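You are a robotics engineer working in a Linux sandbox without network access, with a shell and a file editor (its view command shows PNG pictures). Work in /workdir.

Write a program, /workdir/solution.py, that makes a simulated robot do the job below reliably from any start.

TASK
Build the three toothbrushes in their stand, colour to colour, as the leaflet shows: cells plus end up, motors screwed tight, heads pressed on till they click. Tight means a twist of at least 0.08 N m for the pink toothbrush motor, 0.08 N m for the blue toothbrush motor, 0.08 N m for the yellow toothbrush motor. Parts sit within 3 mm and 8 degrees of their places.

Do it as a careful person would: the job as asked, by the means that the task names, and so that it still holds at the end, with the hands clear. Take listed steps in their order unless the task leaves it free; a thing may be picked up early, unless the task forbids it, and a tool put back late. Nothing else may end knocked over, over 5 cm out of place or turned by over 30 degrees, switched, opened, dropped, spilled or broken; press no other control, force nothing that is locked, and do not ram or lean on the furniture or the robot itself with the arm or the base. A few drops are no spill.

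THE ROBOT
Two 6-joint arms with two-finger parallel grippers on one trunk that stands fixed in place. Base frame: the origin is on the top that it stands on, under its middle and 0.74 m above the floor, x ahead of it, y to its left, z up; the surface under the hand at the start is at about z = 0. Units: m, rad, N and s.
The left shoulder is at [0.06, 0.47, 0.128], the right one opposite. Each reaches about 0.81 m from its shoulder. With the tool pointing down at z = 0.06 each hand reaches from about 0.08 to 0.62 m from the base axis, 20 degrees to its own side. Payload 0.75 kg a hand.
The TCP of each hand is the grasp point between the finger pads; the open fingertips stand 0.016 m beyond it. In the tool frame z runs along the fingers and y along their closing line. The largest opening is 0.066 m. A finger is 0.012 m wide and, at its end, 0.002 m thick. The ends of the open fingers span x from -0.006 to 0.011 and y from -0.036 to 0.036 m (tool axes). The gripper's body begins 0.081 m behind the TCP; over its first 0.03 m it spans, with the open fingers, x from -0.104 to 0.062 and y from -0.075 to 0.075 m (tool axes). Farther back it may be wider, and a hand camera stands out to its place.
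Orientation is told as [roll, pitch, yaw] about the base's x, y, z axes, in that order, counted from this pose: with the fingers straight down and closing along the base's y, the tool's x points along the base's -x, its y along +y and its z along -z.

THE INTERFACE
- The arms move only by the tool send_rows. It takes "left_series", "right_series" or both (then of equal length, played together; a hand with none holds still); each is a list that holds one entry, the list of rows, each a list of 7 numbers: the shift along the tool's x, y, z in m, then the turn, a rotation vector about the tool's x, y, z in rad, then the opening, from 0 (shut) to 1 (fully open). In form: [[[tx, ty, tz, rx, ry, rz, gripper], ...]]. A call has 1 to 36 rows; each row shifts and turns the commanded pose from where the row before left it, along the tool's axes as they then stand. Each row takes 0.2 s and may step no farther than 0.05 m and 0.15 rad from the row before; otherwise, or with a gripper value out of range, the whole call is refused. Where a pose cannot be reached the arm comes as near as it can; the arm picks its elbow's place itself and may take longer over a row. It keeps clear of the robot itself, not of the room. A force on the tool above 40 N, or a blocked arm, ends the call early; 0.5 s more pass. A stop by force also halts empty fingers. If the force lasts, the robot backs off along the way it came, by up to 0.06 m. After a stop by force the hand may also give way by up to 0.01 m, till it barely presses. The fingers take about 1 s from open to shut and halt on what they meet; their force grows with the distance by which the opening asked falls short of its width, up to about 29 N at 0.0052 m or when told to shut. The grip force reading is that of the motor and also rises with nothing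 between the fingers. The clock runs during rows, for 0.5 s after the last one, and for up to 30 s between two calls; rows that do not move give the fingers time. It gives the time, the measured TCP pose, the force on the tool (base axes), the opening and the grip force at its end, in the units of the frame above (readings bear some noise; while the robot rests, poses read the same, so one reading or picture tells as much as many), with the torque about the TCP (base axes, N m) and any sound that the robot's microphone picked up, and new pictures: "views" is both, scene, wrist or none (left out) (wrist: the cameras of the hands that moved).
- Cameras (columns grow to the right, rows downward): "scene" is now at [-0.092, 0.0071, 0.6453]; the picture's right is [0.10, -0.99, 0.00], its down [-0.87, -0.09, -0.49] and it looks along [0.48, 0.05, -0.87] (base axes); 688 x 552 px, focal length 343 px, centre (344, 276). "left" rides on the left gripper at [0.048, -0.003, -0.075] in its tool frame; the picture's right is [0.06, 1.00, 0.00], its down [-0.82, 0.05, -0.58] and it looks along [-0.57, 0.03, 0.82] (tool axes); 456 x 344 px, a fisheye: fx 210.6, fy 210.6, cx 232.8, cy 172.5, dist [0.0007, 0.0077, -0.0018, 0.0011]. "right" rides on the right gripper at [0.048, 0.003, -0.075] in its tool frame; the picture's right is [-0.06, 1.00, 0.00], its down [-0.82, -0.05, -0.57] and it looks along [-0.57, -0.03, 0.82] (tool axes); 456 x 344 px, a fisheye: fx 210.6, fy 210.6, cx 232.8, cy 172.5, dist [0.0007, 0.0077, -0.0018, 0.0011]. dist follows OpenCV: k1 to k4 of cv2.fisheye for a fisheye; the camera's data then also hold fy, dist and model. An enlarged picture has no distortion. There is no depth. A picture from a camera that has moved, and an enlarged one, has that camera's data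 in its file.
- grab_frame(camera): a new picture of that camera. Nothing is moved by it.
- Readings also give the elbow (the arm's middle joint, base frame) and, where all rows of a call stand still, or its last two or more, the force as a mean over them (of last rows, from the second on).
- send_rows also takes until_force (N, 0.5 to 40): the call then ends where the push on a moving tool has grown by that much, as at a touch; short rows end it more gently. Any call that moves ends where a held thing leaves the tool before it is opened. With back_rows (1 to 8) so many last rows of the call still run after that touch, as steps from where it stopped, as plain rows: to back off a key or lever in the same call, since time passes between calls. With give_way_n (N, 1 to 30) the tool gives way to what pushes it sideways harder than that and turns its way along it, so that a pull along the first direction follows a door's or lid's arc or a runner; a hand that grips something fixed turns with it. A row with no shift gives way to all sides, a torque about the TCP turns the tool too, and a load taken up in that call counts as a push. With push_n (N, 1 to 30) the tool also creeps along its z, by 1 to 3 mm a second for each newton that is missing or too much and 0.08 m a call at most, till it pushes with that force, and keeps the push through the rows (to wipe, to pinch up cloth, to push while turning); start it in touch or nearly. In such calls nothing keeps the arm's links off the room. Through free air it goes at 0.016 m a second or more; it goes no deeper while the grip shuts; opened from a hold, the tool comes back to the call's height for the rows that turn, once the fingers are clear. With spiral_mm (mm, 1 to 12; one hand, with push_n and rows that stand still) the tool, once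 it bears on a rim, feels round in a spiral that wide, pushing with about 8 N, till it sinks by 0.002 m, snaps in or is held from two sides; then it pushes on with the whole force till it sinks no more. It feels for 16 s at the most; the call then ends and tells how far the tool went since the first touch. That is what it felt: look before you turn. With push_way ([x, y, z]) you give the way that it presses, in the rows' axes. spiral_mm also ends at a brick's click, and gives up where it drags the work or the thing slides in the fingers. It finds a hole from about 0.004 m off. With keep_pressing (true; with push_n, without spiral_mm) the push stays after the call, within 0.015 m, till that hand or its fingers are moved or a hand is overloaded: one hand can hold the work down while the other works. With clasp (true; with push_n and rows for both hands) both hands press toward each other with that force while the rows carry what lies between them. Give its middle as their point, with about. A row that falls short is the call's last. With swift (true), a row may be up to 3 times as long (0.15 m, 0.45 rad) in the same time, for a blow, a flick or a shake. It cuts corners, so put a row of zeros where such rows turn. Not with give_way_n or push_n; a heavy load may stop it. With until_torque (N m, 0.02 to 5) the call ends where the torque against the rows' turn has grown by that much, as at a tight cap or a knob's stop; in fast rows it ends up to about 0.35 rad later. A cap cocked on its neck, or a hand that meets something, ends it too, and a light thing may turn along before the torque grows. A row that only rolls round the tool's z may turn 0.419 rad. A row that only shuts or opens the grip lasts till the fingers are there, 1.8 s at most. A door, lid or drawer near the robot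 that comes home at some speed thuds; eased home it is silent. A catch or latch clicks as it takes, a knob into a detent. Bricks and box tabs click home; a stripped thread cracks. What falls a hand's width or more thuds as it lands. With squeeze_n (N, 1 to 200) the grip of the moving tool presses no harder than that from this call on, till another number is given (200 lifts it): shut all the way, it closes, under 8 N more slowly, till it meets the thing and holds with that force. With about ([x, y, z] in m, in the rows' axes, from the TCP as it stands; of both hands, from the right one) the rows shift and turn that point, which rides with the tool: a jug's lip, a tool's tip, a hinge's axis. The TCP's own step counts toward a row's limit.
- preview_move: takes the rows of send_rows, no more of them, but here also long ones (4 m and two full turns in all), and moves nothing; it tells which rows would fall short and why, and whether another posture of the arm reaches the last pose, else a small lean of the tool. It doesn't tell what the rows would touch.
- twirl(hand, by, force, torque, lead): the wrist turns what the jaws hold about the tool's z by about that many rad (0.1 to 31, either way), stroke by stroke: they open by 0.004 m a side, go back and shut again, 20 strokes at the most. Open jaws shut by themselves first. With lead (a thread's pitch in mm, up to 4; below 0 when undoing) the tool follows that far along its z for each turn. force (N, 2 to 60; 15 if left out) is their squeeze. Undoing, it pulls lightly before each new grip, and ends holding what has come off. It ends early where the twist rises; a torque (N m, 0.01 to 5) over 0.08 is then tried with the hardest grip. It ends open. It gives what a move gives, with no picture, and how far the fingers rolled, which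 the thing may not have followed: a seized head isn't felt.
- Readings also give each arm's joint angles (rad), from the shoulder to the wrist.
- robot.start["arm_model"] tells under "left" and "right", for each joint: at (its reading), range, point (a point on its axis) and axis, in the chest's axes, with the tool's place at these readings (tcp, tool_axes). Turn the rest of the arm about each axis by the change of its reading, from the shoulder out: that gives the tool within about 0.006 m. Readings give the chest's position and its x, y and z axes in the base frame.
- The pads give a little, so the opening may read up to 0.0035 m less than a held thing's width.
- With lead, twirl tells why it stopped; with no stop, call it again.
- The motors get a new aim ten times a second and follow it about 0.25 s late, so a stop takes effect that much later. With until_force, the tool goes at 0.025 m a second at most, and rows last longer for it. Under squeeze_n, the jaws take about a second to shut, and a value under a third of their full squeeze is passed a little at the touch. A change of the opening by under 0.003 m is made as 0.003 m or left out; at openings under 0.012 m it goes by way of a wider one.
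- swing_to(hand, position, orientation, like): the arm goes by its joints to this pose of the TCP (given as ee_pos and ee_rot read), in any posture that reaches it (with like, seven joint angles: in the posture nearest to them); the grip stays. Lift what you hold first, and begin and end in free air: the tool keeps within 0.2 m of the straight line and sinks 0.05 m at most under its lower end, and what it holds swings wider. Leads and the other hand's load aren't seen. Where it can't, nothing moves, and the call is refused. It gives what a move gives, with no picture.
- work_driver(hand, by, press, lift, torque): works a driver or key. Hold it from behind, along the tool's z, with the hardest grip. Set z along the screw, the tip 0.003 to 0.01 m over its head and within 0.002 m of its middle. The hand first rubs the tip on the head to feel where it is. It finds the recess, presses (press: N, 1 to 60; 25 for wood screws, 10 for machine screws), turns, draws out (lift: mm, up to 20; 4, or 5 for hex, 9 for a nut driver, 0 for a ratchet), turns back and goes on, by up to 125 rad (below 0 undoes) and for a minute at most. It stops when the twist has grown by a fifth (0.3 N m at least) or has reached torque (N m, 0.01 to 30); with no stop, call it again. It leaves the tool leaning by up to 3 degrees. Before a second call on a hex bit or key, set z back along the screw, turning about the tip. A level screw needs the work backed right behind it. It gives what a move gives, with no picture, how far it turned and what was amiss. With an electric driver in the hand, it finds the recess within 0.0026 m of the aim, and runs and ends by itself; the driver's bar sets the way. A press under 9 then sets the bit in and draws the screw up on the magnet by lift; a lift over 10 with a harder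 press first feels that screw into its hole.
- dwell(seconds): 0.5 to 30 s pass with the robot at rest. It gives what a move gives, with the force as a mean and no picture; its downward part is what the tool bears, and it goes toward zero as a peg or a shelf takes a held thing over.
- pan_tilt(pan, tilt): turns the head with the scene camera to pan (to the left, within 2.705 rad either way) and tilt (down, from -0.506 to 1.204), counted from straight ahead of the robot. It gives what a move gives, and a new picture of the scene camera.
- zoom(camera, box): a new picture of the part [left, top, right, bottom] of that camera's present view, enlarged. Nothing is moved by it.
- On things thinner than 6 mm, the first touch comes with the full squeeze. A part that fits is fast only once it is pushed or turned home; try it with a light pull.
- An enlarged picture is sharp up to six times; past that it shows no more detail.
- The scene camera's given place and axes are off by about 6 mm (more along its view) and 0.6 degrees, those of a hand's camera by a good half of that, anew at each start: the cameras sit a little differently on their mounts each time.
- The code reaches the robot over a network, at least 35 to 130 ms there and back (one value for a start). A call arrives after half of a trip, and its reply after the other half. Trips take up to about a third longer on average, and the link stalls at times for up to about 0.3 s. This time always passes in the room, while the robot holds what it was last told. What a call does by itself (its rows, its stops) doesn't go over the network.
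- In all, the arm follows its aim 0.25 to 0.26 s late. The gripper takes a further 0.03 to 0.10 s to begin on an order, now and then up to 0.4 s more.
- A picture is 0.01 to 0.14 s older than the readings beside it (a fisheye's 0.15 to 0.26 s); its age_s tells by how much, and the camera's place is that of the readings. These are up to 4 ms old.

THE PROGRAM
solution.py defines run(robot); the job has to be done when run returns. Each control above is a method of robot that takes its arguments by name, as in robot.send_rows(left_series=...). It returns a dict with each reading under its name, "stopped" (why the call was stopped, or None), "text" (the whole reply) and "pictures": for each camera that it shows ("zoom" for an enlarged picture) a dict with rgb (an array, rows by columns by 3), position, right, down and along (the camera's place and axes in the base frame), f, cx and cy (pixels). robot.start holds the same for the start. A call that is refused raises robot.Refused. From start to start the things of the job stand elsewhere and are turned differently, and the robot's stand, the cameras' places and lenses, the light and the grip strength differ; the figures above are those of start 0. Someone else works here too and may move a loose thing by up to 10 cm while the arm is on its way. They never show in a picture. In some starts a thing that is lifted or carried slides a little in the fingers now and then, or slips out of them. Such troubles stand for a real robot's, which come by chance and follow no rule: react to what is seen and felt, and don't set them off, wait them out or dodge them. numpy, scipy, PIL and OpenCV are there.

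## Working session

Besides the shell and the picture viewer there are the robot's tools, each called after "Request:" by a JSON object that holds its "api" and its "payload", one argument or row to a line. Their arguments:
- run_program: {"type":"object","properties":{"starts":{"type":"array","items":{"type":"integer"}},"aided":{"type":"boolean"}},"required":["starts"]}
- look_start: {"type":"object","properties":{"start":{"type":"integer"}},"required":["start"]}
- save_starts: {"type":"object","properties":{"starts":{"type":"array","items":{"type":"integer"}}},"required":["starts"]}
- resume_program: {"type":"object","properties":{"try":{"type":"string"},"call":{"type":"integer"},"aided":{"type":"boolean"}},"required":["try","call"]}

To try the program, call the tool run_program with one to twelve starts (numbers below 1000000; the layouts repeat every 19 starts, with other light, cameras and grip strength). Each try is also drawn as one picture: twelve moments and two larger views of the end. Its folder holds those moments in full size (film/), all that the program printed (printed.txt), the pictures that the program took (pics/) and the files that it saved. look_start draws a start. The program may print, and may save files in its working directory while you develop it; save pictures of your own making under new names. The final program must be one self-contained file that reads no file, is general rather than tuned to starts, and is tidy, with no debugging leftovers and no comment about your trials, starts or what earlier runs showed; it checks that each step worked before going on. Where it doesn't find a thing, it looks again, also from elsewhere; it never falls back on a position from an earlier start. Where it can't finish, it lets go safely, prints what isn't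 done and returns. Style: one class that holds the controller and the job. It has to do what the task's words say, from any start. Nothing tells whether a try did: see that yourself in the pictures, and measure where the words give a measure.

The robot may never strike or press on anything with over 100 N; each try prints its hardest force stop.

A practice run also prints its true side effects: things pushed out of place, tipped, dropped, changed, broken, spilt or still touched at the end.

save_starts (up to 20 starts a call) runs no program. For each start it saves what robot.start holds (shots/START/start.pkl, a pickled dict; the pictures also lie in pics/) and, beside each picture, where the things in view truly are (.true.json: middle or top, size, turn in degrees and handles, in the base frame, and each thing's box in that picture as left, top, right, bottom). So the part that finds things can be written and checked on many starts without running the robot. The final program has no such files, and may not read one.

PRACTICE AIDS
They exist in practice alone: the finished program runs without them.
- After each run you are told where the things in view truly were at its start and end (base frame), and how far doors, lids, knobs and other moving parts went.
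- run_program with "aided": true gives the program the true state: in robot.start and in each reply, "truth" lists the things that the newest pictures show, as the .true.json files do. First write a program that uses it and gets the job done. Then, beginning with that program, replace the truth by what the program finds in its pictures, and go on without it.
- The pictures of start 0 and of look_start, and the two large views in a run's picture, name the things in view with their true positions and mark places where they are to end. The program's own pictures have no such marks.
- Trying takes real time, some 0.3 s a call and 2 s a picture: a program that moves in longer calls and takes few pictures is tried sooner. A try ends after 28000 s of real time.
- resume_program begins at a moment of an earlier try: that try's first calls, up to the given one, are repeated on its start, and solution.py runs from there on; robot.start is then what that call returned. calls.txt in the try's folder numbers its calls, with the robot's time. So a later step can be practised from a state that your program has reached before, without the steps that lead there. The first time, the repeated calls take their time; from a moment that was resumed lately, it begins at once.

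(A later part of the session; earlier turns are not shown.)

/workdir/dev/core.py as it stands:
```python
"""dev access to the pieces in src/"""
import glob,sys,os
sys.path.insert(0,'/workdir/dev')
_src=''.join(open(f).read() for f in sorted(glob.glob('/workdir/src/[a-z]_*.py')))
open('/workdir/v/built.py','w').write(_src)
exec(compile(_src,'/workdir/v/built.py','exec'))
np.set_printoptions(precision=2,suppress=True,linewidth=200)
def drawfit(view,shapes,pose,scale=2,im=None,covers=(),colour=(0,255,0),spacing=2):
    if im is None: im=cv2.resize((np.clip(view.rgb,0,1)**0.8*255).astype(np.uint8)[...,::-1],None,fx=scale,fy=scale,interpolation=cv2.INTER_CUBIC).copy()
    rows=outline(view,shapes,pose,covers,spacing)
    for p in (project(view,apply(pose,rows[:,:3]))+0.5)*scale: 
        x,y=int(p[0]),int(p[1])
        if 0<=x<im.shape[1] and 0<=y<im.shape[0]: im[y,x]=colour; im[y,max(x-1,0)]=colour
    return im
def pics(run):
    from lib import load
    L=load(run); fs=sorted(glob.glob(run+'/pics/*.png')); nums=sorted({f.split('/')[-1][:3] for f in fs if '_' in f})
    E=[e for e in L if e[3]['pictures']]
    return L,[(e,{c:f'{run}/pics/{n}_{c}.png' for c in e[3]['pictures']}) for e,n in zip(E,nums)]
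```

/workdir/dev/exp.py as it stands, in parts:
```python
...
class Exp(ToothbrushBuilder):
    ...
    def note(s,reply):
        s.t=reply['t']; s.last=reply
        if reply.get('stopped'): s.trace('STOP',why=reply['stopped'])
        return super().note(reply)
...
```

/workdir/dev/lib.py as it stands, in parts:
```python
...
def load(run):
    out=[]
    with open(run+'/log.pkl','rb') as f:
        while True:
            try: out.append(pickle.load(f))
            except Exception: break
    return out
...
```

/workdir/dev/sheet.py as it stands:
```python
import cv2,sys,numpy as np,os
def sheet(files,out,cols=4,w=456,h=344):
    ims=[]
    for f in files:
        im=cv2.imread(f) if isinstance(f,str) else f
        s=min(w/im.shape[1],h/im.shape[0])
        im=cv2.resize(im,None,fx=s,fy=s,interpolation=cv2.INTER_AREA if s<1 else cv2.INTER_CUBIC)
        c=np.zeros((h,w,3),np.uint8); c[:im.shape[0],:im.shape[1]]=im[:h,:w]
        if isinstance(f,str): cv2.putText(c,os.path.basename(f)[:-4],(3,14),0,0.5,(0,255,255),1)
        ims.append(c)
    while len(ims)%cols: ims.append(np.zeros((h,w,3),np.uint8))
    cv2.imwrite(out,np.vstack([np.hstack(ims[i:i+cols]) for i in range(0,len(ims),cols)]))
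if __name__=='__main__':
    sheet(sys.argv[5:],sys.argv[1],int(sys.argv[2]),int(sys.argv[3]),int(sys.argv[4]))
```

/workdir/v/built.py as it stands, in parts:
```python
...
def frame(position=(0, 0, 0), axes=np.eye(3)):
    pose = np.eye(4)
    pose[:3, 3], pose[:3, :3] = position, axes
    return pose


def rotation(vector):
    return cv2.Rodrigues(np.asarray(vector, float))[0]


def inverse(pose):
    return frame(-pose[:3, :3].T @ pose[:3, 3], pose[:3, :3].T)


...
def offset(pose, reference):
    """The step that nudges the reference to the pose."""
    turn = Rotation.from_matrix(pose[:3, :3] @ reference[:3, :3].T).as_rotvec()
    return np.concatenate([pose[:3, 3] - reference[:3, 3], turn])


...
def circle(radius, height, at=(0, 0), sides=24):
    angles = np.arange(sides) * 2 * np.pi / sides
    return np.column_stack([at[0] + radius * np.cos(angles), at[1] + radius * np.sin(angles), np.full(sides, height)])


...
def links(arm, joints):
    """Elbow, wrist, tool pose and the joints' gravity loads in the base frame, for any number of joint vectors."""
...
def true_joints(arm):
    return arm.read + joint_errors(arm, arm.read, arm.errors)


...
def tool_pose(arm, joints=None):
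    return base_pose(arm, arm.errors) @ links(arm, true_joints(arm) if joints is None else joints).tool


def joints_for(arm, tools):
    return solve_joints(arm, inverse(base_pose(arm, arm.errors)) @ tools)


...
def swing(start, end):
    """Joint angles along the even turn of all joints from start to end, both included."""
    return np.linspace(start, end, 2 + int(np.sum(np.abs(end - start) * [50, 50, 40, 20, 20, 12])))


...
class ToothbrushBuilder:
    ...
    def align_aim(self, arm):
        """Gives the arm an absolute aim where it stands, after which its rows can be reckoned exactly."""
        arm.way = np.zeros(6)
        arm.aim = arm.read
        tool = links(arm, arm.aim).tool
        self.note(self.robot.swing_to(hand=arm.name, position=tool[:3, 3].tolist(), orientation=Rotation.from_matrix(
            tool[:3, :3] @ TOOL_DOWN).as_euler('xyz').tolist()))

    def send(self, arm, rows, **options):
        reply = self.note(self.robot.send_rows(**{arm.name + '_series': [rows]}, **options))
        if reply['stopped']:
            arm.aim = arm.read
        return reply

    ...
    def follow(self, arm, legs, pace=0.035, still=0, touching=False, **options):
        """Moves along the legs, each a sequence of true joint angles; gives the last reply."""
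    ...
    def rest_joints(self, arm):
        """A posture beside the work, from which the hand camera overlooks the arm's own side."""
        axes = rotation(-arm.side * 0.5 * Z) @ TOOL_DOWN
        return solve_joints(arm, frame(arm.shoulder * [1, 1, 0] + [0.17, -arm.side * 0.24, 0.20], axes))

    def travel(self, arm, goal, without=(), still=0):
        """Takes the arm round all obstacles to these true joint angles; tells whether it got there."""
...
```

Request:
{"api": "run_program", "payload": {
  "starts": [15,2],
  "aided": true
}}

```text
start 15: the program crashed; ended at 69 s after 82 calls; force stops 0; side effects: none; picture: runs/009_start15/film.png
truly, at the start (base frame, m): pink toothbrush handle middle [0.341, 0.261, 0.049], turned -90.0 degrees; toothbrush dry cell middle [0.221, 0.082, 0.039], turned -96.0 degrees; pink name ring middle [0.226, 0.209, 0.018], turned 130.0 degrees; blue toothbrush handle middle [0.439, 0.364, 0.012], turned 87.0 degrees; toothbrush dry cell middle [0.187, 0.276, 0.039], turned 170.0 degrees; blue name ring middle [0.245, -0.126, 0.018], turned -168.0 degrees; yellow toothbrush handle middle [0.356, 0.04, 0.049], turned -79.0 degrees; toothbrush dry cell middle [0.172, 0.327, 0.025], turned -62.0 degrees; yellow name ring middle [0.187, -0.203, 0.018], turned 148.0 degrees; pink toothbrush motor middle [0.355, -0.192, 0.026], turned 157.0 degrees; pink bristled brush head middle [0.279, -0.121, 0.052], turned -90.0 degrees; blue toothbrush motor middle [0.341, -0.065, 0.055], turned -90.0 degrees; blue bristled brush head middle [0.279, -0.177, 0.052], turned -90.0 degrees; yellow toothbrush motor middle [0.341, -0.121, 0.055], turned -90.0 degrees; yellow bristled brush head middle [0.279,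 -0.065, 0.052], turned -90.0 degrees; stone toothbrush stand middle [0.281, 0.07, 0.032], turned -90.0 degrees
truly, at the end (base frame, m): pink toothbrush handle middle [0.341, 0.261, 0.049], turned -90.0 degrees; toothbrush dry cell middle [0.143, 0.018, 0.007], turned -94.0 degrees; pink name ring middle [0.226, 0.209, 0.018], turned 130.0 degrees; blue toothbrush handle middle [0.439, 0.364, 0.012], turned 87.0 degrees; toothbrush dry cell middle [0.187, 0.276, 0.039], turned 170.0 degrees; blue name ring middle [0.245, -0.126, 0.018], turned -168.0 degrees; yellow toothbrush handle middle [0.367, 0.018, 0.027], turned -81.0 degrees; toothbrush dry cell middle [0.172, 0.327, 0.025], turned -62.0 degrees; yellow name ring middle [0.187, -0.203, 0.018], turned 148.0 degrees; pink toothbrush motor middle [0.355, -0.192, 0.026], turned 156.0 degrees; pink bristled brush head middle [0.279, -0.121, 0.052], turned -90.0 degrees; blue toothbrush motor middle [0.341, -0.065, 0.055], turned -90.0 degrees; blue bristled brush head middle [0.279, -0.177, 0.052], turned -90.0 degrees; yellow toothbrush motor middle [0.341, -0.121, 0.055], turned -90.0 degrees; yellow bristled brush head middle [0.279, -0.065, 0.052], turned -90.0 degrees; stone toothbrush stand middle [0.281, 0.07, 0.032], turned -90.0 degrees
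Traceback (most recent call last):
  File "solution.py", line 68, in run
    E(robot).go()
    ~~~~~~~~~~~^^
  File "solution.py", line 66, in go
    m=s.part('yellow motor'); plan=s.plan(m,top); s.take(m,plan); s.put(plan,max(top,c.pose[2,3]+0.05),h,0.04); s.release(plan)
                                                  ~~~~~~^^^^^^^^
  File "solution.py", line 13, in take
    arm=plan.arm; back=frame(-plan.backoff*Z)
        ^^^^^^^^
AttributeError: 'NoneType' object has no attribute 'arm'

start 2: the program ran to its end; ended at 103 s after 125 calls; force stops 0; side effects: none; picture: runs/009_start2/film.png
truly, at the start (base frame, m): pink toothbrush handle middle [0.195, 0.156, 0.049], turned -45.0 degrees; toothbrush dry cell middle [0.114, -0.056, 0.039], turned -158.0 degrees; pink name ring middle [0.116, 0.069, 0.018], turned -153.0 degrees; blue toothbrush handle middle [0.306, 0.256, 0.035], turned 89.0 degrees; toothbrush dry cell middle [0.09, 0.165, 0.039], turned 70.0 degrees; blue name ring middle [0.219, -0.262, 0.018], turned 70.0 degrees; yellow toothbrush handle middle [0.244, -0.072, 0.049], turned -83.0 degrees; toothbrush dry cell middle [0.102, 0.258, 0.025], turned 107.0 degrees; yellow name ring middle [0.237, -0.336, 0.004], turned 118.0 degrees; pink toothbrush motor middle [0.278, -0.281, 0.027], turned 49.0 degrees; pink bristled brush head middle [0.179, -0.221, 0.052], turned -90.0 degrees; blue toothbrush motor middle [0.254, -0.141, 0.027], turned 150.0 degrees; blue bristled brush head middle [0.179, -0.277, 0.052], turned -90.0 degrees; yellow toothbrush motor middle [0.241, -0.221, 0.055], turned -90.0 degrees; yellow bristled brush head middle [0.179, -0.165, 0.052], turned -90.0 degrees; toothbrush leaflet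 middle [0.393, -0.025, 0.133], turned -90.0 degrees
truly, at the end (base frame, m): pink toothbrush handle middle [0.195, 0.156, 0.049], turned -45.0 degrees; toothbrush dry cell middle [0.181, -0.091, 0.082], turned 150.0 degrees; pink name ring middle [0.116, 0.069, 0.018], turned -153.0 degrees; blue toothbrush handle middle [0.306, 0.256, 0.035], turned 89.0 degrees; toothbrush dry cell middle [0.09, 0.165, 0.039], turned 70.0 degrees; blue name ring middle [0.219, -0.262, 0.018], turned 70.0 degrees; yellow toothbrush handle middle [0.181, -0.092, 0.061], turned -90.0 degrees; toothbrush dry cell middle [0.102, 0.258, 0.025], turned 107.0 degrees; yellow name ring middle [0.237, -0.336, 0.004], turned 118.0 degrees; pink toothbrush motor middle [0.276, -0.278, 0.026], turned 134.0 degrees; pink bristled brush head middle [0.179, -0.221, 0.052], turned -90.0 degrees; blue toothbrush motor middle [0.253, -0.142, 0.027], turned -140.0 degrees; blue bristled brush head middle [0.179, -0.277, 0.052], turned -90.0 degrees; yellow toothbrush motor middle [0.198, -0.082, 0.132], turned -96.0 degrees; yellow bristled brush head middle [0.179, -0.165, 0.052], turned -90.0 degrees; stone toothbrush stand middle [0.181, -0.03, 0.032], turned -90.0 degrees
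```

```bash
cd /workdir; cat runs/009_start2/trace.txt | cut -c1-170; head -30 runs/009_start15/trace.txt | cut -c1-170
```

```text
   0.9 #3 eye arm=left hits=89 share=0.978 d=[ 1.3 -0.7  1.5  1.5  2.2  0.2]
   1.9 #6 eye arm=right hits=90 share=0.989 d=[ 1.9 -0.6  1.8  0.   3.4 -0.9]
   4.8 #8 look arm=left hits=95 share=0.66 d=[ 12.5   7.5 -11.   30.8 -53.3   0.2]
   7.3 #10 look arm=right hits=77 share=0.631 d=[  3.9  -5.5  -6.2 -23.4 -40.2  22. ]
   7.3 #10 PLAN part=yellow handle arm=right lean=0 cost=0.526
  10.1 #13 look arm=right hits=90 share=0.536 d=[ 0.3 -0.1  0.1 -1.6 11.1 -1.8]
  10.1 #13 refit part=yellow handle share=0.838 d=[ 0.1 -0.   0.5 -1.2 -1.8  3.8] at=[ 63.1 -42.   14.5] pic=1
  12.8 #15 near d=[ 0.8  1.5 -1.7 10.6 -2.5 -2.4]
  13.6 #16 at d=[ 0.4 -1.1 -0.6 -6.   1.2 -0.5]
  15.2 #18 settled d=[-0.4  0.4 -0.7 -0.6 -2.1  1.4]
  16.4 #19 shut op=22.1 f=26.7 d=[ 0.1  0.6 -1.6  3.5 -2.6  1.3]
  18.1 #20 lifted op=22.1
  20.1 #23 look arm=right hits=174 share=0.809 d=[ 0.3  0.2 -0.  -1.2 -2.6  1.4]
  20.1 #23 load part=yellow handle hits=306 share=0.703 d=[-0.  -0.2  0.  16.   1.7 -2.5] pic=2
  20.1 #23 hover d=[ 1.4  1.6  5.4 -1.3 -7.5  2.5]
  21.1 #24   fix d=[-0.8  0.2 -0.3 -2.5  0.   0.1]
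  21.9 #25   fix d=[-0.6 -0.1 -0.7 -2.4  1.   2.1]
  22.7 #26   fix d=[ 0.7 -0.  -0.7 -0.6 -0.9 -3.9]
  23.5 #27   fix d=[ 0.4 -1.5 -0.7 -6.3  2.9  2.1]
  23.5 #29 look arm=right hits=156 share=0.722 d=[-0.1  0.2  0.  -0.5 -4.   2.3]
  23.5 #29 load part=yellow handle hits=319 share=0.737 d=[ 0.1  0.   0.1 -0.7  0.6  1.1] pic=3
  23.5 #29 hover d=[ 0.5 -1.6 -0.8 -5.6  3.9 -0.1]
  24.5 #30   fix d=[-0.2 -1.2 -0.7 -4.7  0.  -0.1]
  25.3 #31   fix d=[ 0.2  3.3  0.8 14.3 -1.8 -0.9]
  26.1 #32   fix d=[ 0.7 -1.1  0.9 -1.5 -3.   3. ]
  26.9 #33   fix d=[-1.1 -0.7  0.9 -0.8  4.1 -3.9]
  27.7 #34   down z=50.6 d=[-0.5  0.9  0.6  1.2  4.  -4.3] F=[1.2 1.3 1.4] snd=None
  28.5 #35   down z=46.4 d=[-0.   0.3  0.4 -1.8  1.8 -4.8] F=[-0.2  0.1  2.2] snd=None
  29.3 #36   down z=42.8 d=[ 0.2  0.4  0.8 -1.9  1.7 -5.2] F=[1.1 1.1 2.8] snd=None
  30.1 #37   down z=39.4 d=[ 0.1  0.3  1.4 -2.   1.6 -6.6] F=[ 0.1 -1.2  1.5] snd=None
  30.9 #38   down z=35.5 d=[ 0.3  0.3  1.5 -3.   1.4 -6. ] F=[-0.1 -0.8  2.9] snd=None
  31.7 #39   down z=30.4 d=[ 0.5  0.4  0.4 -4.1  1.2 -8.5] F=[ 0.8 -0.8  1.5] snd=None
  32.5 #40   down z=26.5 d=[ 0.4  0.2  0.5 -4.2  1.  -8.9] F=[ 1.1 -1.1  2.6] snd=None
  33.3 #41   down z=26.3 d=[ 0.4  0.5  4.3 -0.2  1.  -9. ] F=[-0.1 -3.5 15.1] snd=None
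  34.1 #42   down z=26.2 d=[ 0.8  0.8  8.2  2.8 -1.  -9. ] F=[-1.4 -6.8 18.1] snd=None
  34.1 #44 look arm=right hits=136 share=0.638 d=[ 0.5 -0.4  0.5  0.9 -4.6 -1.1]
  34.1 #44 load part=yellow handle hits=249 share=0.583 d=[ 0.2 -0.4 -0.1  7.9  5.7 -8.7] pic=4
  39.5 #49 look arm=right hits=183 share=0.683 d=[-0.1  0.1  0.  -0.9 -4.9 -1.2]
  39.5 #49 refit part=yellow handle share=0.868 d=[ 0.3 -0.   0.3  4.4 -6.2 -5.8] at=[  0.6 -61.3  26.4] pic=5
  39.5 #50 truth t=[[0.0, -61.0, 61.0, -90.0, 0]]
  39.5 #50 PLAN part=dry cell arm=right lean=0 cost=0.474
  45.3 #53 look arm=right hits=76 share=0.667 d=[ 0.8  0.3  0.7  0.4 -5.7 -1.7]
  45.3 #53 refit part=dry cell share=0.606 d=[-0.1 -0.4  0.   1.1  0.1  0. ] at=[-67.1 -26.4  14. ] pic=6
  47.9 #55 near d=[-0.6  1.8  1.6  2.2  3.   0.5]
  48.7 #56 at d=[ 2.6  0.9 -0.3  4.3  2.5 -7.2]
  51.9 #60 settled d=[-0.6  0.1  0.1  2.9  0.8  1.8]
  52.9 #61 shut op=12.6 f=26.4 d=[-0.  -1.2  0.8 -7.3 -3.3  2.3]
  53.9 #62 lifted op=12.6
  57.4 #65 look arm=right hits=126 share=0.689 d=[ 0.  -0.5  0.5  1.2 -4.4 -2.3]
  57.4 #65 load part=dry cell hits=149 share=0.616 d=[-0.2  0.7 -0.1 -5.  -5.6 -4.9] pic=7
  57.4 #65 refit part=yellow handle share=0.792 d=[ 0.   0.1  0.   2.5 -0.4 -0. ] at=[  0.6 -61.3  26.4] pic=8
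  57.4 #65 hover d=[-3.7  4.5  3.8 15.9  3.8  5.5]
  58.4 #66   fix d=[ 1.  -1.5  1.   3.7 -3.5 -2.5]
  59.2 #67   fix d=[ 0.3 -1.8 -0.2 -1.7  0.8  2.7]
  60.0 #68   fix d=[ 0.8  0.4  0.1  0.1 -0.2  2.8]
  60.8 #69   fix d=[ 0.3  0.5  0.2 -0.3 -0.1 -5.2]
  60.8 #71 look arm=right hits=106 share=0.697 d=[ 0.2  0.7  0.2  3.6 -6.6  2.2]
  60.8 #71 load part=dry cell hits=147 share=0.605 d=[ 0.1 -0.1  0.1  2.1  0.9 -9.3] pic=9
  60.8 #71 refit part=yellow handle share=0.843 d=[ 0.1 -0.2 -0.   1.3  0.1 -0. ] at=[  0.6 -61.4  26.4] pic=10
  60.8 #71 hover d=[ 0.2  0.3  0.2 -2.9  0.2  4. ]
  61.9 #72   fix d=[-0.1  0.7  0.1 -0.7  0.1  2.9]
  62.7 #73   fix d=[-1.3  1.1 -2.1  1.7  4.4  0.6]
  63.5 #74   fix d=[ 0.4 -1.3 -1.2 -5.7 -4.1 -2.1]
  64.3 #75   fix d=[-1.  -1.2  0.3 -2.8  4.7 -2. ]
  65.2 #76   down z=99 d=[ 1.4  1.9  2.6 11.1 -3.5 -0.8] F=[0.1 0.3 2.5] snd=None
  66.0 #77   down z=96 d=[ 1.6  1.6  3.6 11.1 -3.5 -1.2] F=[-0.7  1.3  2.3] snd=None
  66.8 #78   down z=95.3 d=[ 2.7  3.4  6.9 20.6 -9.1 -1.7] F=[ 0.   1.1 13.3] snd=None
  66.8 #80 look arm=right hits=107 share=0.759 d=[ 0.3  0.   0.3  2.9 -6.6 -1. ]
  66.8 #80 load part=dry cell hits=155 share=0.64 d=[  0.4  -0.4   0.    8.1   9.6 -12.9] pic=11
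  70.9 #85 look arm=right hits=170 share=0.714 d=[ 0.  -0.3  0.3 -0.6 -2.8 -2.4]
  70.9 #85 refit part=dry cell share=0.04 d=[-0.5  0.3 -1.2 -5.8 -9.4  0. ] at=[  2.9 -58.4  94.1] pic=12
  70.9 #86 truth t=[[0.0, -61.0, 82.0, 149.0, 0]]
  70.9 #86 PLAN part=yellow motor arm=right lean=12 cost=0.489
  73.9 #89 look arm=right hits=52 share=0.627 d=[ 0.2 -0.4 -0.9 -1.  -3.5  2.3]
  73.9 #89 refit part=yellow motor share=0.977 d=[ 0.3  0.   0.6 -0.1  2.3 -0. ] at=[  60.3 -191.    14.6] pic=13
  77.0 #91 near d=[ 0.4  1.8 -0.2  4.1  4.1  3.8]
  77.8 #92 at d=[-0.2 -0.5 -0.2 -5.2  2.4 -0.2]
  77.8 #92 settled d=[-0.2 -0.5 -0.2 -5.2  2.4 -0.2]
  78.8 #93 shut op=23.5 f=26.3 d=[-0.1 -0.7 -0.7 -4.5 -0.4  2.1]
  79.8 #94 lifted op=23.5
  83.4 #97 look arm=right hits=137 share=0.604 d=[-0.   0.5  0.5  2.8 -4.3  1.9]
  83.4 #97 load part=yellow motor hits=207 share=0.672 d=[-0.1 -0.1  0.9 -6.5 -3.   6.5] pic=14
  83.4 #97 refit part=yellow handle share=0.872 d=[-0.2 -0.   0.  -2.1 -1.9 -0. ] at=[  0.5 -61.4  26.4] pic=15
  83.4 #97 hover d=[ 0.8 -1.7  1.2  8.9 -3.5 -8.1]
  84.4 #98   fix d=[ 1.  -0.4  0.8  1.1  0.1 -8. ]
  85.2 #99   fix d=[-0.6  0.8 -0.5  0.7 -0.7  4.1]
  86.0 #100   fix d=[-1.7 -1.  -3.2 -6.5  0.7  1.8]
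  86.9 #101   fix d=[-1.3 -1.9 -0.8 -5.2  5.  -2.7]
  86.9 #103 look arm=right hits=137 share=0.612 d=[ 0.2 -0.3  0.2  0.7 -4.3 -0.4]
  86.9 #103 load part=yellow motor hits=194 share=0.622 d=[ 0.1  0.  -0.1 -5.4  1.3 23.7] pic=16
  86.9 #103 refit part=yellow handle share=0.714 d=[-0.2 -0.2  0.   1.9 -2.2 -0. ] at=[  0.3 -61.6  26.4] pic=17
  86.9 #103 hover d=[ -0.9  -1.5  -0.7  -5.1   6.2 -26.9]
  88.1 #104   fix d=[ 3.1  0.7  2.8  5.3 -8.6 -7.3]
  88.9 #105   fix d=[ 0.5  2.1  1.9  9.7  5.3 10.2]
  89.7 #106   fix d=[ 0.5  0.5 -0.1 -0.4 -1.8 -0.4]
  90.5 #107   fix d=[-0.  -0.4 -0.9 -2.5 -2.5 -0.1]
  91.3 #108   down z=144 d=[-0.9 -0.6 -1.  -2.6  0.3 -1. ] F=[1.  2.7 2.1] snd=None
  92.2 #109   down z=140 d=[-1.4 -0.4 -0.8 -2.1  3.7 -1. ] F=[0.7 1.9 1. ] snd=None
  93.0 #110   down z=135 d=[-1.9 -1.6 -2.1 -4.3  3.  -3.1] F=[0.6 3.1 1.8] snd=None
  93.9 #111   down z=132 d=[-1.9 -1.5 -0.9 -3.6  2.3 -3.5] F=[0.1 1.6 1.1] snd=None
  94.7 #112   down z=129 d=[-1.8 -1.   0.1 -0.8  2.3 -4.4] F=[1.4 1.2 2.1] snd=None
  95.5 #113   down z=126 d=[-2.1 -1.4  0.4 -0.8  2.3 -4.8] F=[0.4 0.9 1.4] snd=None
  96.3 #114   down z=122 d=[-1.8 -0.2  0.5  2.   2.3 -5.7] F=[0.4 1.  0.6] snd=None
  97.1 #115   down z=119 d=[-1.8 -0.7  1.3  1.9  2.2 -8.1] F=[1.  1.4 1.3] snd=None
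  97.9 #116   down z=114 d=[-1.8 -0.8  1.   1.8  2.2 -8.6] F=[-0.4  0.1  2. ] snd=None
  98.7 #117   down z=110 d=[-1.8  0.2  0.3  1.8  2.1 -9. ] F=[0.1 0.4 1.6] snd=None
  98.7 #119 look arm=right hits=118 share=0.541 d=[ 0.1  0.1  0.3  3.7 -2.9 -0.1]
  98.7 #119 load part=yellow motor hits=195 share=0.623 d=[ 1.4  0.3  0.1 -4.9 19.5  4.9] pic=18
 103.1 #124 look arm=right hits=183 share=0.612 d=[ 0.3 -0.3  0.3  0.9 -4.   0. ]
 103.1 #124 refit part=yellow motor share=0.105 d=[  1.    1.3  -6.8 -13.5   7.8   0. ] at=[ -1.8 -61.1 103. ] pic=19
 103.1 #125 truth t=[[17.0, -52.0, 132.0, -96.0, 28]]
   0.9 #3 eye arm=left hits=83 share=0.912 d=[-0.8 -0.3  1.9 -0.4  1.3  1.5]
   2.0 #6 eye arm=right hits=90 share=0.957 d=[-2.8 -2.1 -0.  -2.4  1.7  2.1]
   4.9 #8 look arm=left hits=120 share=0.8 d=[ 11.1  16.3  -8.   57.5 -36.5  -5.3]
   7.5 #10 look arm=right hits=26 share=0.531 d=[  4.3  11.   19.5  63.9  46.2 -79.8]
   7.5 #10 PLAN part=yellow handle arm=left lean=0 cost=0.526
  10.8 #13 look arm=left hits=77 share=0.507 d=[-1.5 -2.6  1.9  3.8  6.6 -2. ]
  10.8 #13 refit part=yellow handle share=0.897 d=[ 0.2 -0.2  0.3  0.7  1.  -4.7] at=[ 75.2 -30.2  14.3] pic=1
  13.6 #15 near d=[ 0.4 -0.6  0.5  0.4 -2.   0.9]
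  14.4 #16 at d=[-0.6  0.1 -0.8  2.9  1.5  1.6]
  14.4 #16 settled d=[-0.6  0.1 -0.8  2.9  1.5  1.6]
  15.6 #17 shut op=22.1 f=32 d=[-0.8  0.1 -1.4  2.5  3.4  1.6]
  16.7 #18 lifted op=22.1
  19.3 #21 look arm=left hits=188 share=0.858 d=[ 0.1  0.1 -0.4  0.8  4.2  0.6]
  19.3 #21 load part=yellow handle hits=257 share=0.676 d=[-0.3  0.4  0.5 -1.5 -4.2  9.3] pic=2
  19.3 #21 hover d=[ -0.6   0.9   0.2   0.1  -5.6 -12.3]
  20.5 #22   fix d=[-0.2 -0.7  4.4 -8.5 -3.2  1.4]
  21.3 #23   fix d=[ 0.9  0.4  1.2 -0.5 -5.1  1.6]
  22.2 #24   fix d=[ 0.5 -0.1  1.1 -0.6 -1.2  0.4]
  23.0 #25   fix d=[ 0.3 -0.  -0.1 -0.7 -1.3 -1.4]
  23.0 #27 look arm=left hits=176 share=0.842 d=[-0.4  0.   0.3  0.7  1.4  0.9]
  23.0 #27 load part=yellow handle hits=291 share=0.766 d=[ 0.   0.  -0.  -0.2  0.5 10.2] pic=3
  23.0 #27 hover d=[  0.5   0.   -0.2  -0.6  -1.4 -11.8]
  24.2 #28   fix d=[-0.4  0.3 -1.1  1.6  2.1 -3.8]
  25.1 #29   fix d=[-0.5 -0.7  0.9 -1.3  2.2 -0.2]
  25.9 #30   fix d=[ 1.3  0.6 -1.5  1.9 -3.7  0.4]
  26.8 #31   fix d=[-0.8  0.3  0.6  1.7  4.4  2.8]
  27.6 #32   down z=50.2 d=[-0.3  0.2  0.2 -1.   0.4  4.8] F=[ 0.5 -1.3  4.2] snd=None
  28.4 #33   down z=49.4 d=[ 2.  -1.1  3.4 -7.6 -6.7  9.2] F=[ 2.2 -2.2 10.8] snd=None
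  29.3 #34   down z=49.2 d=[  3.1  -1.1   7.2 -13.5 -10.   11.6] F=[ 2.5 -0.3 12.6] snd=None
  29.3 #36 look arm=left hits=173 share=0.856 d=[ 0.4 -0.  -0.1 -1.8 -1.3  0.4]
```

```bash
cd /workdir; cp solution.py dev/exp1.py; python3 dev/sheet.py v/a.png 3 520 520 runs/009_start15/f00[1-4]*.jpg runs/009_start2/f01[18]*.jpg; cat > solution.py <<'E'
import sys; sys.path.insert(0,'/workdir/dev')
from exp import *
class E(Exp):
    def go(s):
        rng=np.random.default_rng(int(s.B[1,3]*1000+100)); D=[]
        for arm in s.arms: s.align_aim(arm)
        for arm in s.arms: s.follow(arm,[swing(true_joints(arm),s.rest_joints(arm))])
        for arm in s.arms:
            s.travel(arm,joints_for(arm,frame((0,0.04*arm.side,0.14),rotation(-arm.side*0.7*Z)@TOOL_DOWN)),still=2)
            q0=arm.aim.copy()
            for i in range(70):
                sc=np.array([1,2,2,1.3,1.5,1])*(0.003 if i<35 else 0.0012)
                way=np.sign(rng.normal(size=6)) if i%4==0 else way
                aim=arm.aim+way*abs(rng.normal(size=6))*sc*1.3+(q0-arm.aim)*(0.1*(i%4==0))
                step=offset(inverse(links(arm,arm.aim).tool)@links(arm,aim).tool,np.eye(4)); arm.aim=aim
                r=s.send(arm,[[*step.tolist(),1]]); D.append((arm.name,0,aim,arm.read,r[arm.name+'_contact_force'],r[arm.name+'_ft_torque']))
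                if i%7==3:
                    r=s.note(s.robot.dwell(seconds=1.0)); D.append((arm.name,1,aim,arm.read,r[arm.name+'_contact_force'],r[arm.name+'_ft_torque']))
            s.travel(arm,s.rest_joints(arm))
        pickle.dump(D,open('D.pkl','wb'))
        arm=s.arms[1]; s.robot.pan_tilt(pan=0,tilt=0.6); out=[]
        for yaw in (0,1.57):
            arm.grip=0.5; s.follow(arm,[swing(true_joints(arm),joints_for(arm,frame((0.03,-0.1,0.3),rotation(yaw*Z)@rotation(-0.5*Y*(yaw==0)-0.5*X*(yaw!=0))@TOOL_DOWN)))],still=3)
            p=s.robot.zoom(camera='scene',box=[220,80,560,352])['pictures']['zoom']; out.append((p,s.B@tool_pose(arm),arm.opening))
        pickle.dump(out,open('G.pkl','wb'))
def run(robot):
    E(robot).go()
E
```

```text
(no output)
```

Request:
{"api": "run_program", "payload": {
  "starts": [15,12],
  "aided": true
}}

```text
start 15: the program ran to its end; ended at 177 s after 173 calls; force stops 0; side effects: none; picture: runs/010_start15/film.png
truly, at the start (base frame, m): pink toothbrush handle middle [0.341, 0.261, 0.049], turned -90.0 degrees; toothbrush dry cell middle [0.221, 0.082, 0.039], turned -96.0 degrees; pink name ring middle [0.226, 0.209, 0.018], turned 130.0 degrees; blue toothbrush handle middle [0.439, 0.364, 0.012], turned 87.0 degrees; toothbrush dry cell middle [0.187, 0.276, 0.039], turned 170.0 degrees; blue name ring middle [0.245, -0.126, 0.018], turned -168.0 degrees; yellow toothbrush handle middle [0.356, 0.04, 0.049], turned -79.0 degrees; toothbrush dry cell middle [0.172, 0.327, 0.025], turned -62.0 degrees; yellow name ring middle [0.187, -0.203, 0.018], turned 148.0 degrees; pink toothbrush motor middle [0.355, -0.192, 0.026], turned 157.0 degrees; pink bristled brush head middle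 [0.279, -0.121, 0.052], turned -90.0 degrees; blue toothbrush motor middle [0.341, -0.065, 0.055], turned -90.0 degrees; blue bristled brush head middle [0.279, -0.177, 0.052], turned -90.0 degrees; yellow toothbrush motor middle [0.341, -0.121, 0.055], turned -90.0 degrees; yellow bristled brush head middle [0.279, -0.065, 0.052], turned -90.0 degrees; stone toothbrush stand middle [0.281, 0.07, 0.032], turned -90.0 degrees
truly, at the end (base frame, m): pink toothbrush handle middle [0.341, 0.261, 0.049], turned -90.0 degrees; toothbrush dry cell middle [0.221, 0.082, 0.039], turned -96.0 degrees; pink name ring middle [0.226, 0.209, 0.018], turned 130.0 degrees; blue toothbrush handle middle [0.439, 0.364, 0.012], turned 87.0 degrees; toothbrush dry cell middle [0.187, 0.276, 0.039], turned 170.0 degrees; blue name ring middle [0.245, -0.126, 0.018], turned -168.0 degrees; yellow toothbrush handle middle [0.356, 0.04, 0.049], turned -79.0 degrees; toothbrush dry cell middle [0.172, 0.327, 0.025], turned -62.0 degrees; yellow name ring middle [0.187, -0.203, 0.018], turned 148.0 degrees; pink toothbrush motor middle [0.355, -0.192, 0.026], turned 157.0 degrees; pink bristled brush head middle [0.279, -0.121, 0.052], turned -90.0 degrees; blue toothbrush motor middle [0.341, -0.065, 0.055], turned -90.0 degrees; blue bristled brush head middle [0.279, -0.177, 0.052], turned -90.0 degrees; yellow toothbrush motor middle [0.341, -0.121, 0.055], turned -90.0 degrees; yellow bristled brush head middle [0.279, -0.065, 0.052], turned -90.0 degrees; stone toothbrush stand middle [0.281, 0.07, 0.032], turned -90.0 degrees

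start 12: the program ran to its end; ended at 162 s after 173 calls; force stops 0; side effects: none; picture: runs/010_start12/film.png
truly, at the start (base frame, m): pink toothbrush handle middle [0.2, 0.171, 0.049], turned 158.0 degrees; toothbrush dry cell middle [0.106, -0.184, 0.039], turned -76.0 degrees; pink name ring middle [0.072, -0.14, 0.004], turned 15.0 degrees; blue toothbrush handle middle [0.301, 0.214, 0.035], turned 168.0 degrees; toothbrush dry cell middle [0.112, 0.167, 0.039], turned -26.0 degrees; blue name ring middle [0.121, -0.221, 0.018], turned -90.0 degrees; yellow toothbrush handle middle [0.262, -0.121, 0.049], turned 100.0 degrees; toothbrush dry cell middle [0.144, 0.279, 0.007], turned 0.0 degrees; yellow name ring middle [0.064, -0.267, 0.004], turned -151.0 degrees; pink toothbrush motor middle [0.248, -0.327, 0.02], turned -115.0 degrees; pink bristled brush head middle [0.179, -0.221, 0.052], turned -90.0 degrees; blue toothbrush motor middle [0.254, -0.04, 0.026], turned 171.0 degrees; blue bristled brush head middle [0.179, -0.277, 0.052], turned -90.0 degrees; yellow toothbrush motor middle [0.254, -0.205, 0.026], turned -127.0 degrees; yellow bristled brush head middle [0.179, -0.165, 0.052], turned -90.0 degrees; toothbrush leaflet middle [0.397, -0.027, 0.133], turned -90.0 degrees
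truly, at the end (base frame, m): pink toothbrush handle middle [0.2, 0.171, 0.049], turned 158.0 degrees; toothbrush dry cell middle [0.106, -0.184, 0.039], turned -76.0 degrees; pink name ring middle [0.072, -0.14, 0.004], turned 15.0 degrees; blue toothbrush handle middle [0.301, 0.214, 0.035], turned 168.0 degrees; toothbrush dry cell middle [0.112, 0.167, 0.039], turned -26.0 degrees; blue name ring middle [0.121, -0.221, 0.018], turned -90.0 degrees; yellow toothbrush handle middle [0.262, -0.121, 0.049], turned 100.0 degrees; toothbrush dry cell middle [0.144, 0.279, 0.007], turned 0.0 degrees; yellow name ring middle [0.064, -0.267, 0.004], turned -151.0 degrees; pink toothbrush motor middle [0.248, -0.327, 0.02], turned -115.0 degrees; pink bristled brush head middle [0.179, -0.221, 0.052], turned -90.0 degrees; blue toothbrush motor middle [0.254, -0.04, 0.026], turned 171.0 degrees; blue bristled brush head middle [0.179, -0.277, 0.052], turned -90.0 degrees; yellow toothbrush motor middle [0.254, -0.205, 0.026], turned -127.0 degrees; yellow bristled brush head middle [0.179, -0.165, 0.052], turned -90.0 degrees; stone toothbrush stand middle [0.181, -0.03, 0.032], turned -90.0 degrees
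```

View /workdir/v/a.png

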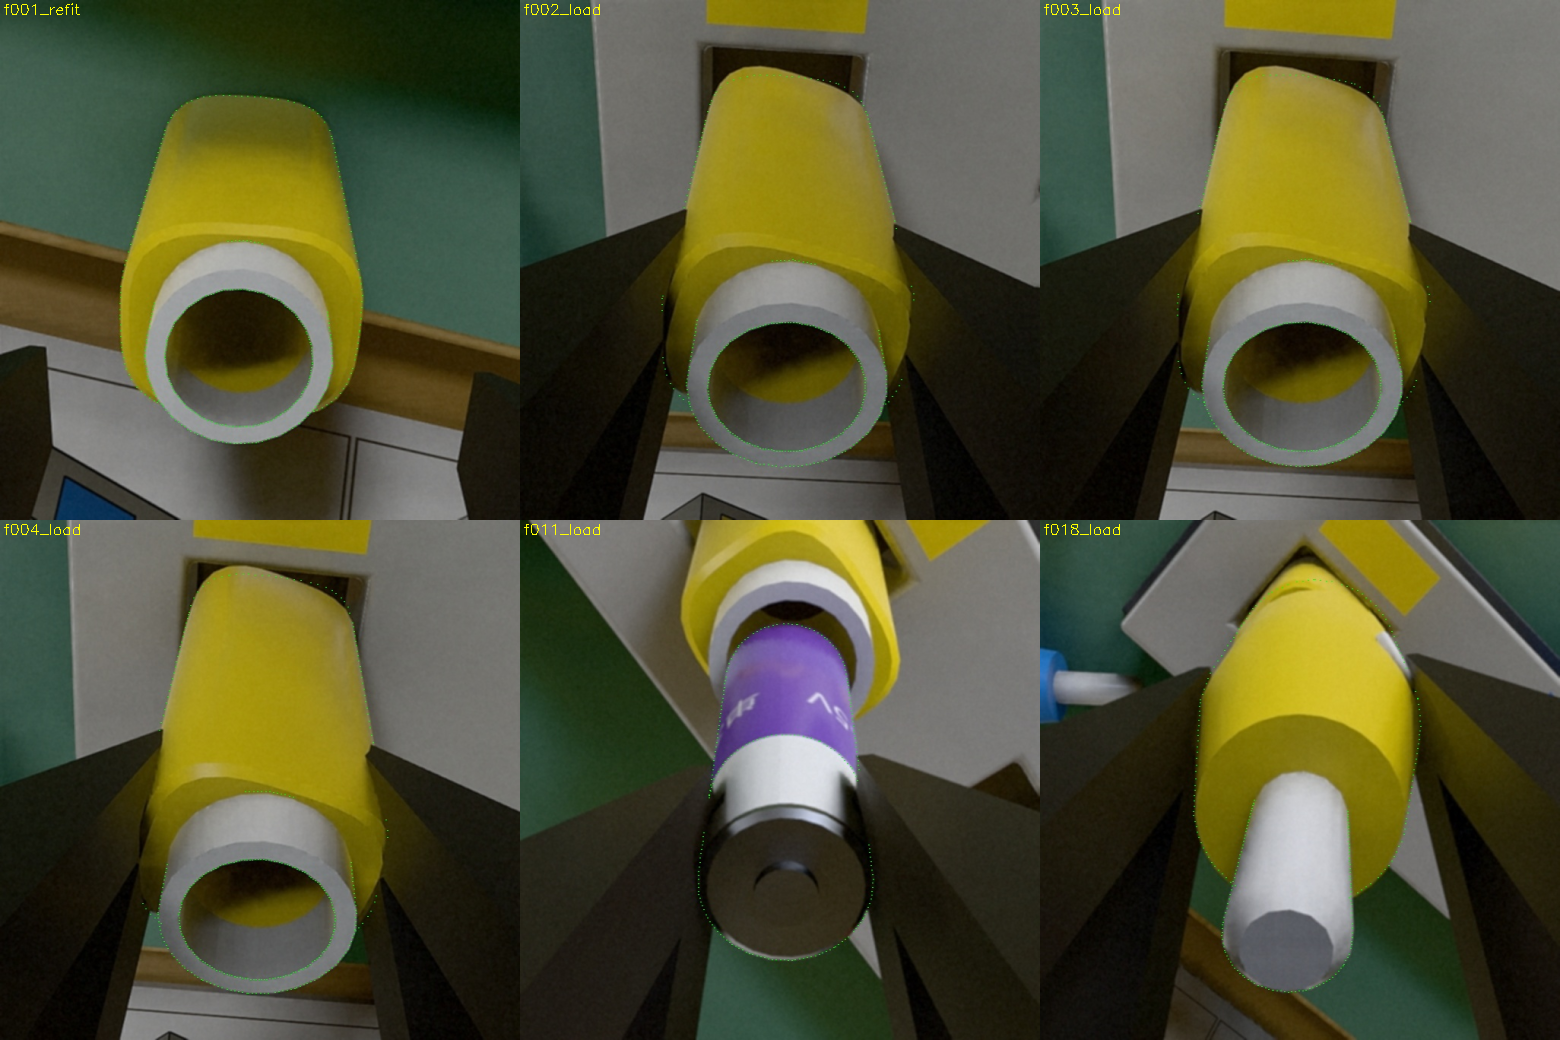

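```bash
cd /workdir; python3 dev/sheet.py v/a.png 4 400 400 runs/009_start2/f00[1245]*.jpg; cat > dev/s7.py <<'E'
from core import *
import pickle
from scipy.optimize import least_squares
def plot(series,w=1500,h=150):
    im=np.full((h,w,3),255,np.uint8); lo=min(s.min() for s,c in series); hi=max(s.max() for s,c in series)
    for s,c in series:
        P=np.column_stack([np.linspace(5,w-5,len(s)),h-5-(s-lo)/(hi-lo)*(h-10)]).astype(np.int32); cv2.polylines(im,[P],False,c,1,cv2.LINE_AA)
        for p in P: cv2.circle(im,tuple(map(int,p)),2,c,-1)
    cv2.putText(im,f'{(hi-lo)*1000:.0f}',(2,12),0,0.5,(0,0,0)); return im
def play(u,q0,lag,b):
    return np.clip(q0,u-b-lag,u-b+lag)
for run in ('15','12'):
    D=pickle.load(open(f'runs/010_start{run}/D.pkl','rb'))
    for h in('left','right'):
        d=[x for x in D if x[0]==h]; U=np.array([x[2] for x in d]); Q=np.array([x[3] for x in d]); dw=np.array([x[1] for x in d])==1
        print(run,h,'creep',np.sqrt((np.diff(Q,axis=0)[dw[1:]]**2).mean(0))*1000)
        out=[]
        for j in range(6):
            r=least_squares(lambda x:(play(U[1:,j],Q[:-1,j],*x/1000)-Q[1:,j])[~dw[1:]]*1000,[2,1000*np.mean(U[:,j]-Q[:,j])]); out.append([*r.x,np.sqrt((r.fun**2).mean())])
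        print(np.array(out).T)
        if run=='15' and h=='left': cv2.imwrite('v/b.png',np.vstack([plot([(U[:,j],(0,0,255)),(Q[:,j],(255,0,0))]) for j in range(6)]))
E
python3 dev/s7.py
```

```text
15 left creep [0.53 1.04 1.28 1.03 1.26 0.98]
[[  3.22  11.79   5.14   2.87   2.9    2.7 ]
 [ -0.07 -16.21  -6.68   0.88  -2.37  -0.79]
 [  1.16   1.39   2.29   1.92   2.83   2.17]]
15 right creep [0.42 1.23 3.79 0.86 2.58 0.64]
[[  2.69  15.29   2.98   2.4    2.19   1.9 ]
 [ -0.02 -26.05  -4.84  -0.25  -0.74   0.07]
 [  0.89   2.2    4.61   1.55   4.57   1.25]]
12 left creep [0.42 1.28 2.14 1.3  1.7  0.92]
[[  3.01  13.49   6.95   2.55   3.37   2.95]
 [ -0.25 -18.84  -8.31  -0.14  -0.66   0.28]
 [  1.05   1.07   2.32   1.89   2.92   2.  ]]
12 right creep [0.43 0.98 2.61 0.93 2.42 1.4 ]
[[  2.86  12.41   6.7    2.59   3.57   3.76]
 [  0.6  -17.7   -7.3    0.15  -1.51   1.54]
 [  1.15   1.34   2.22   1.87   2.49   2.45]]
```

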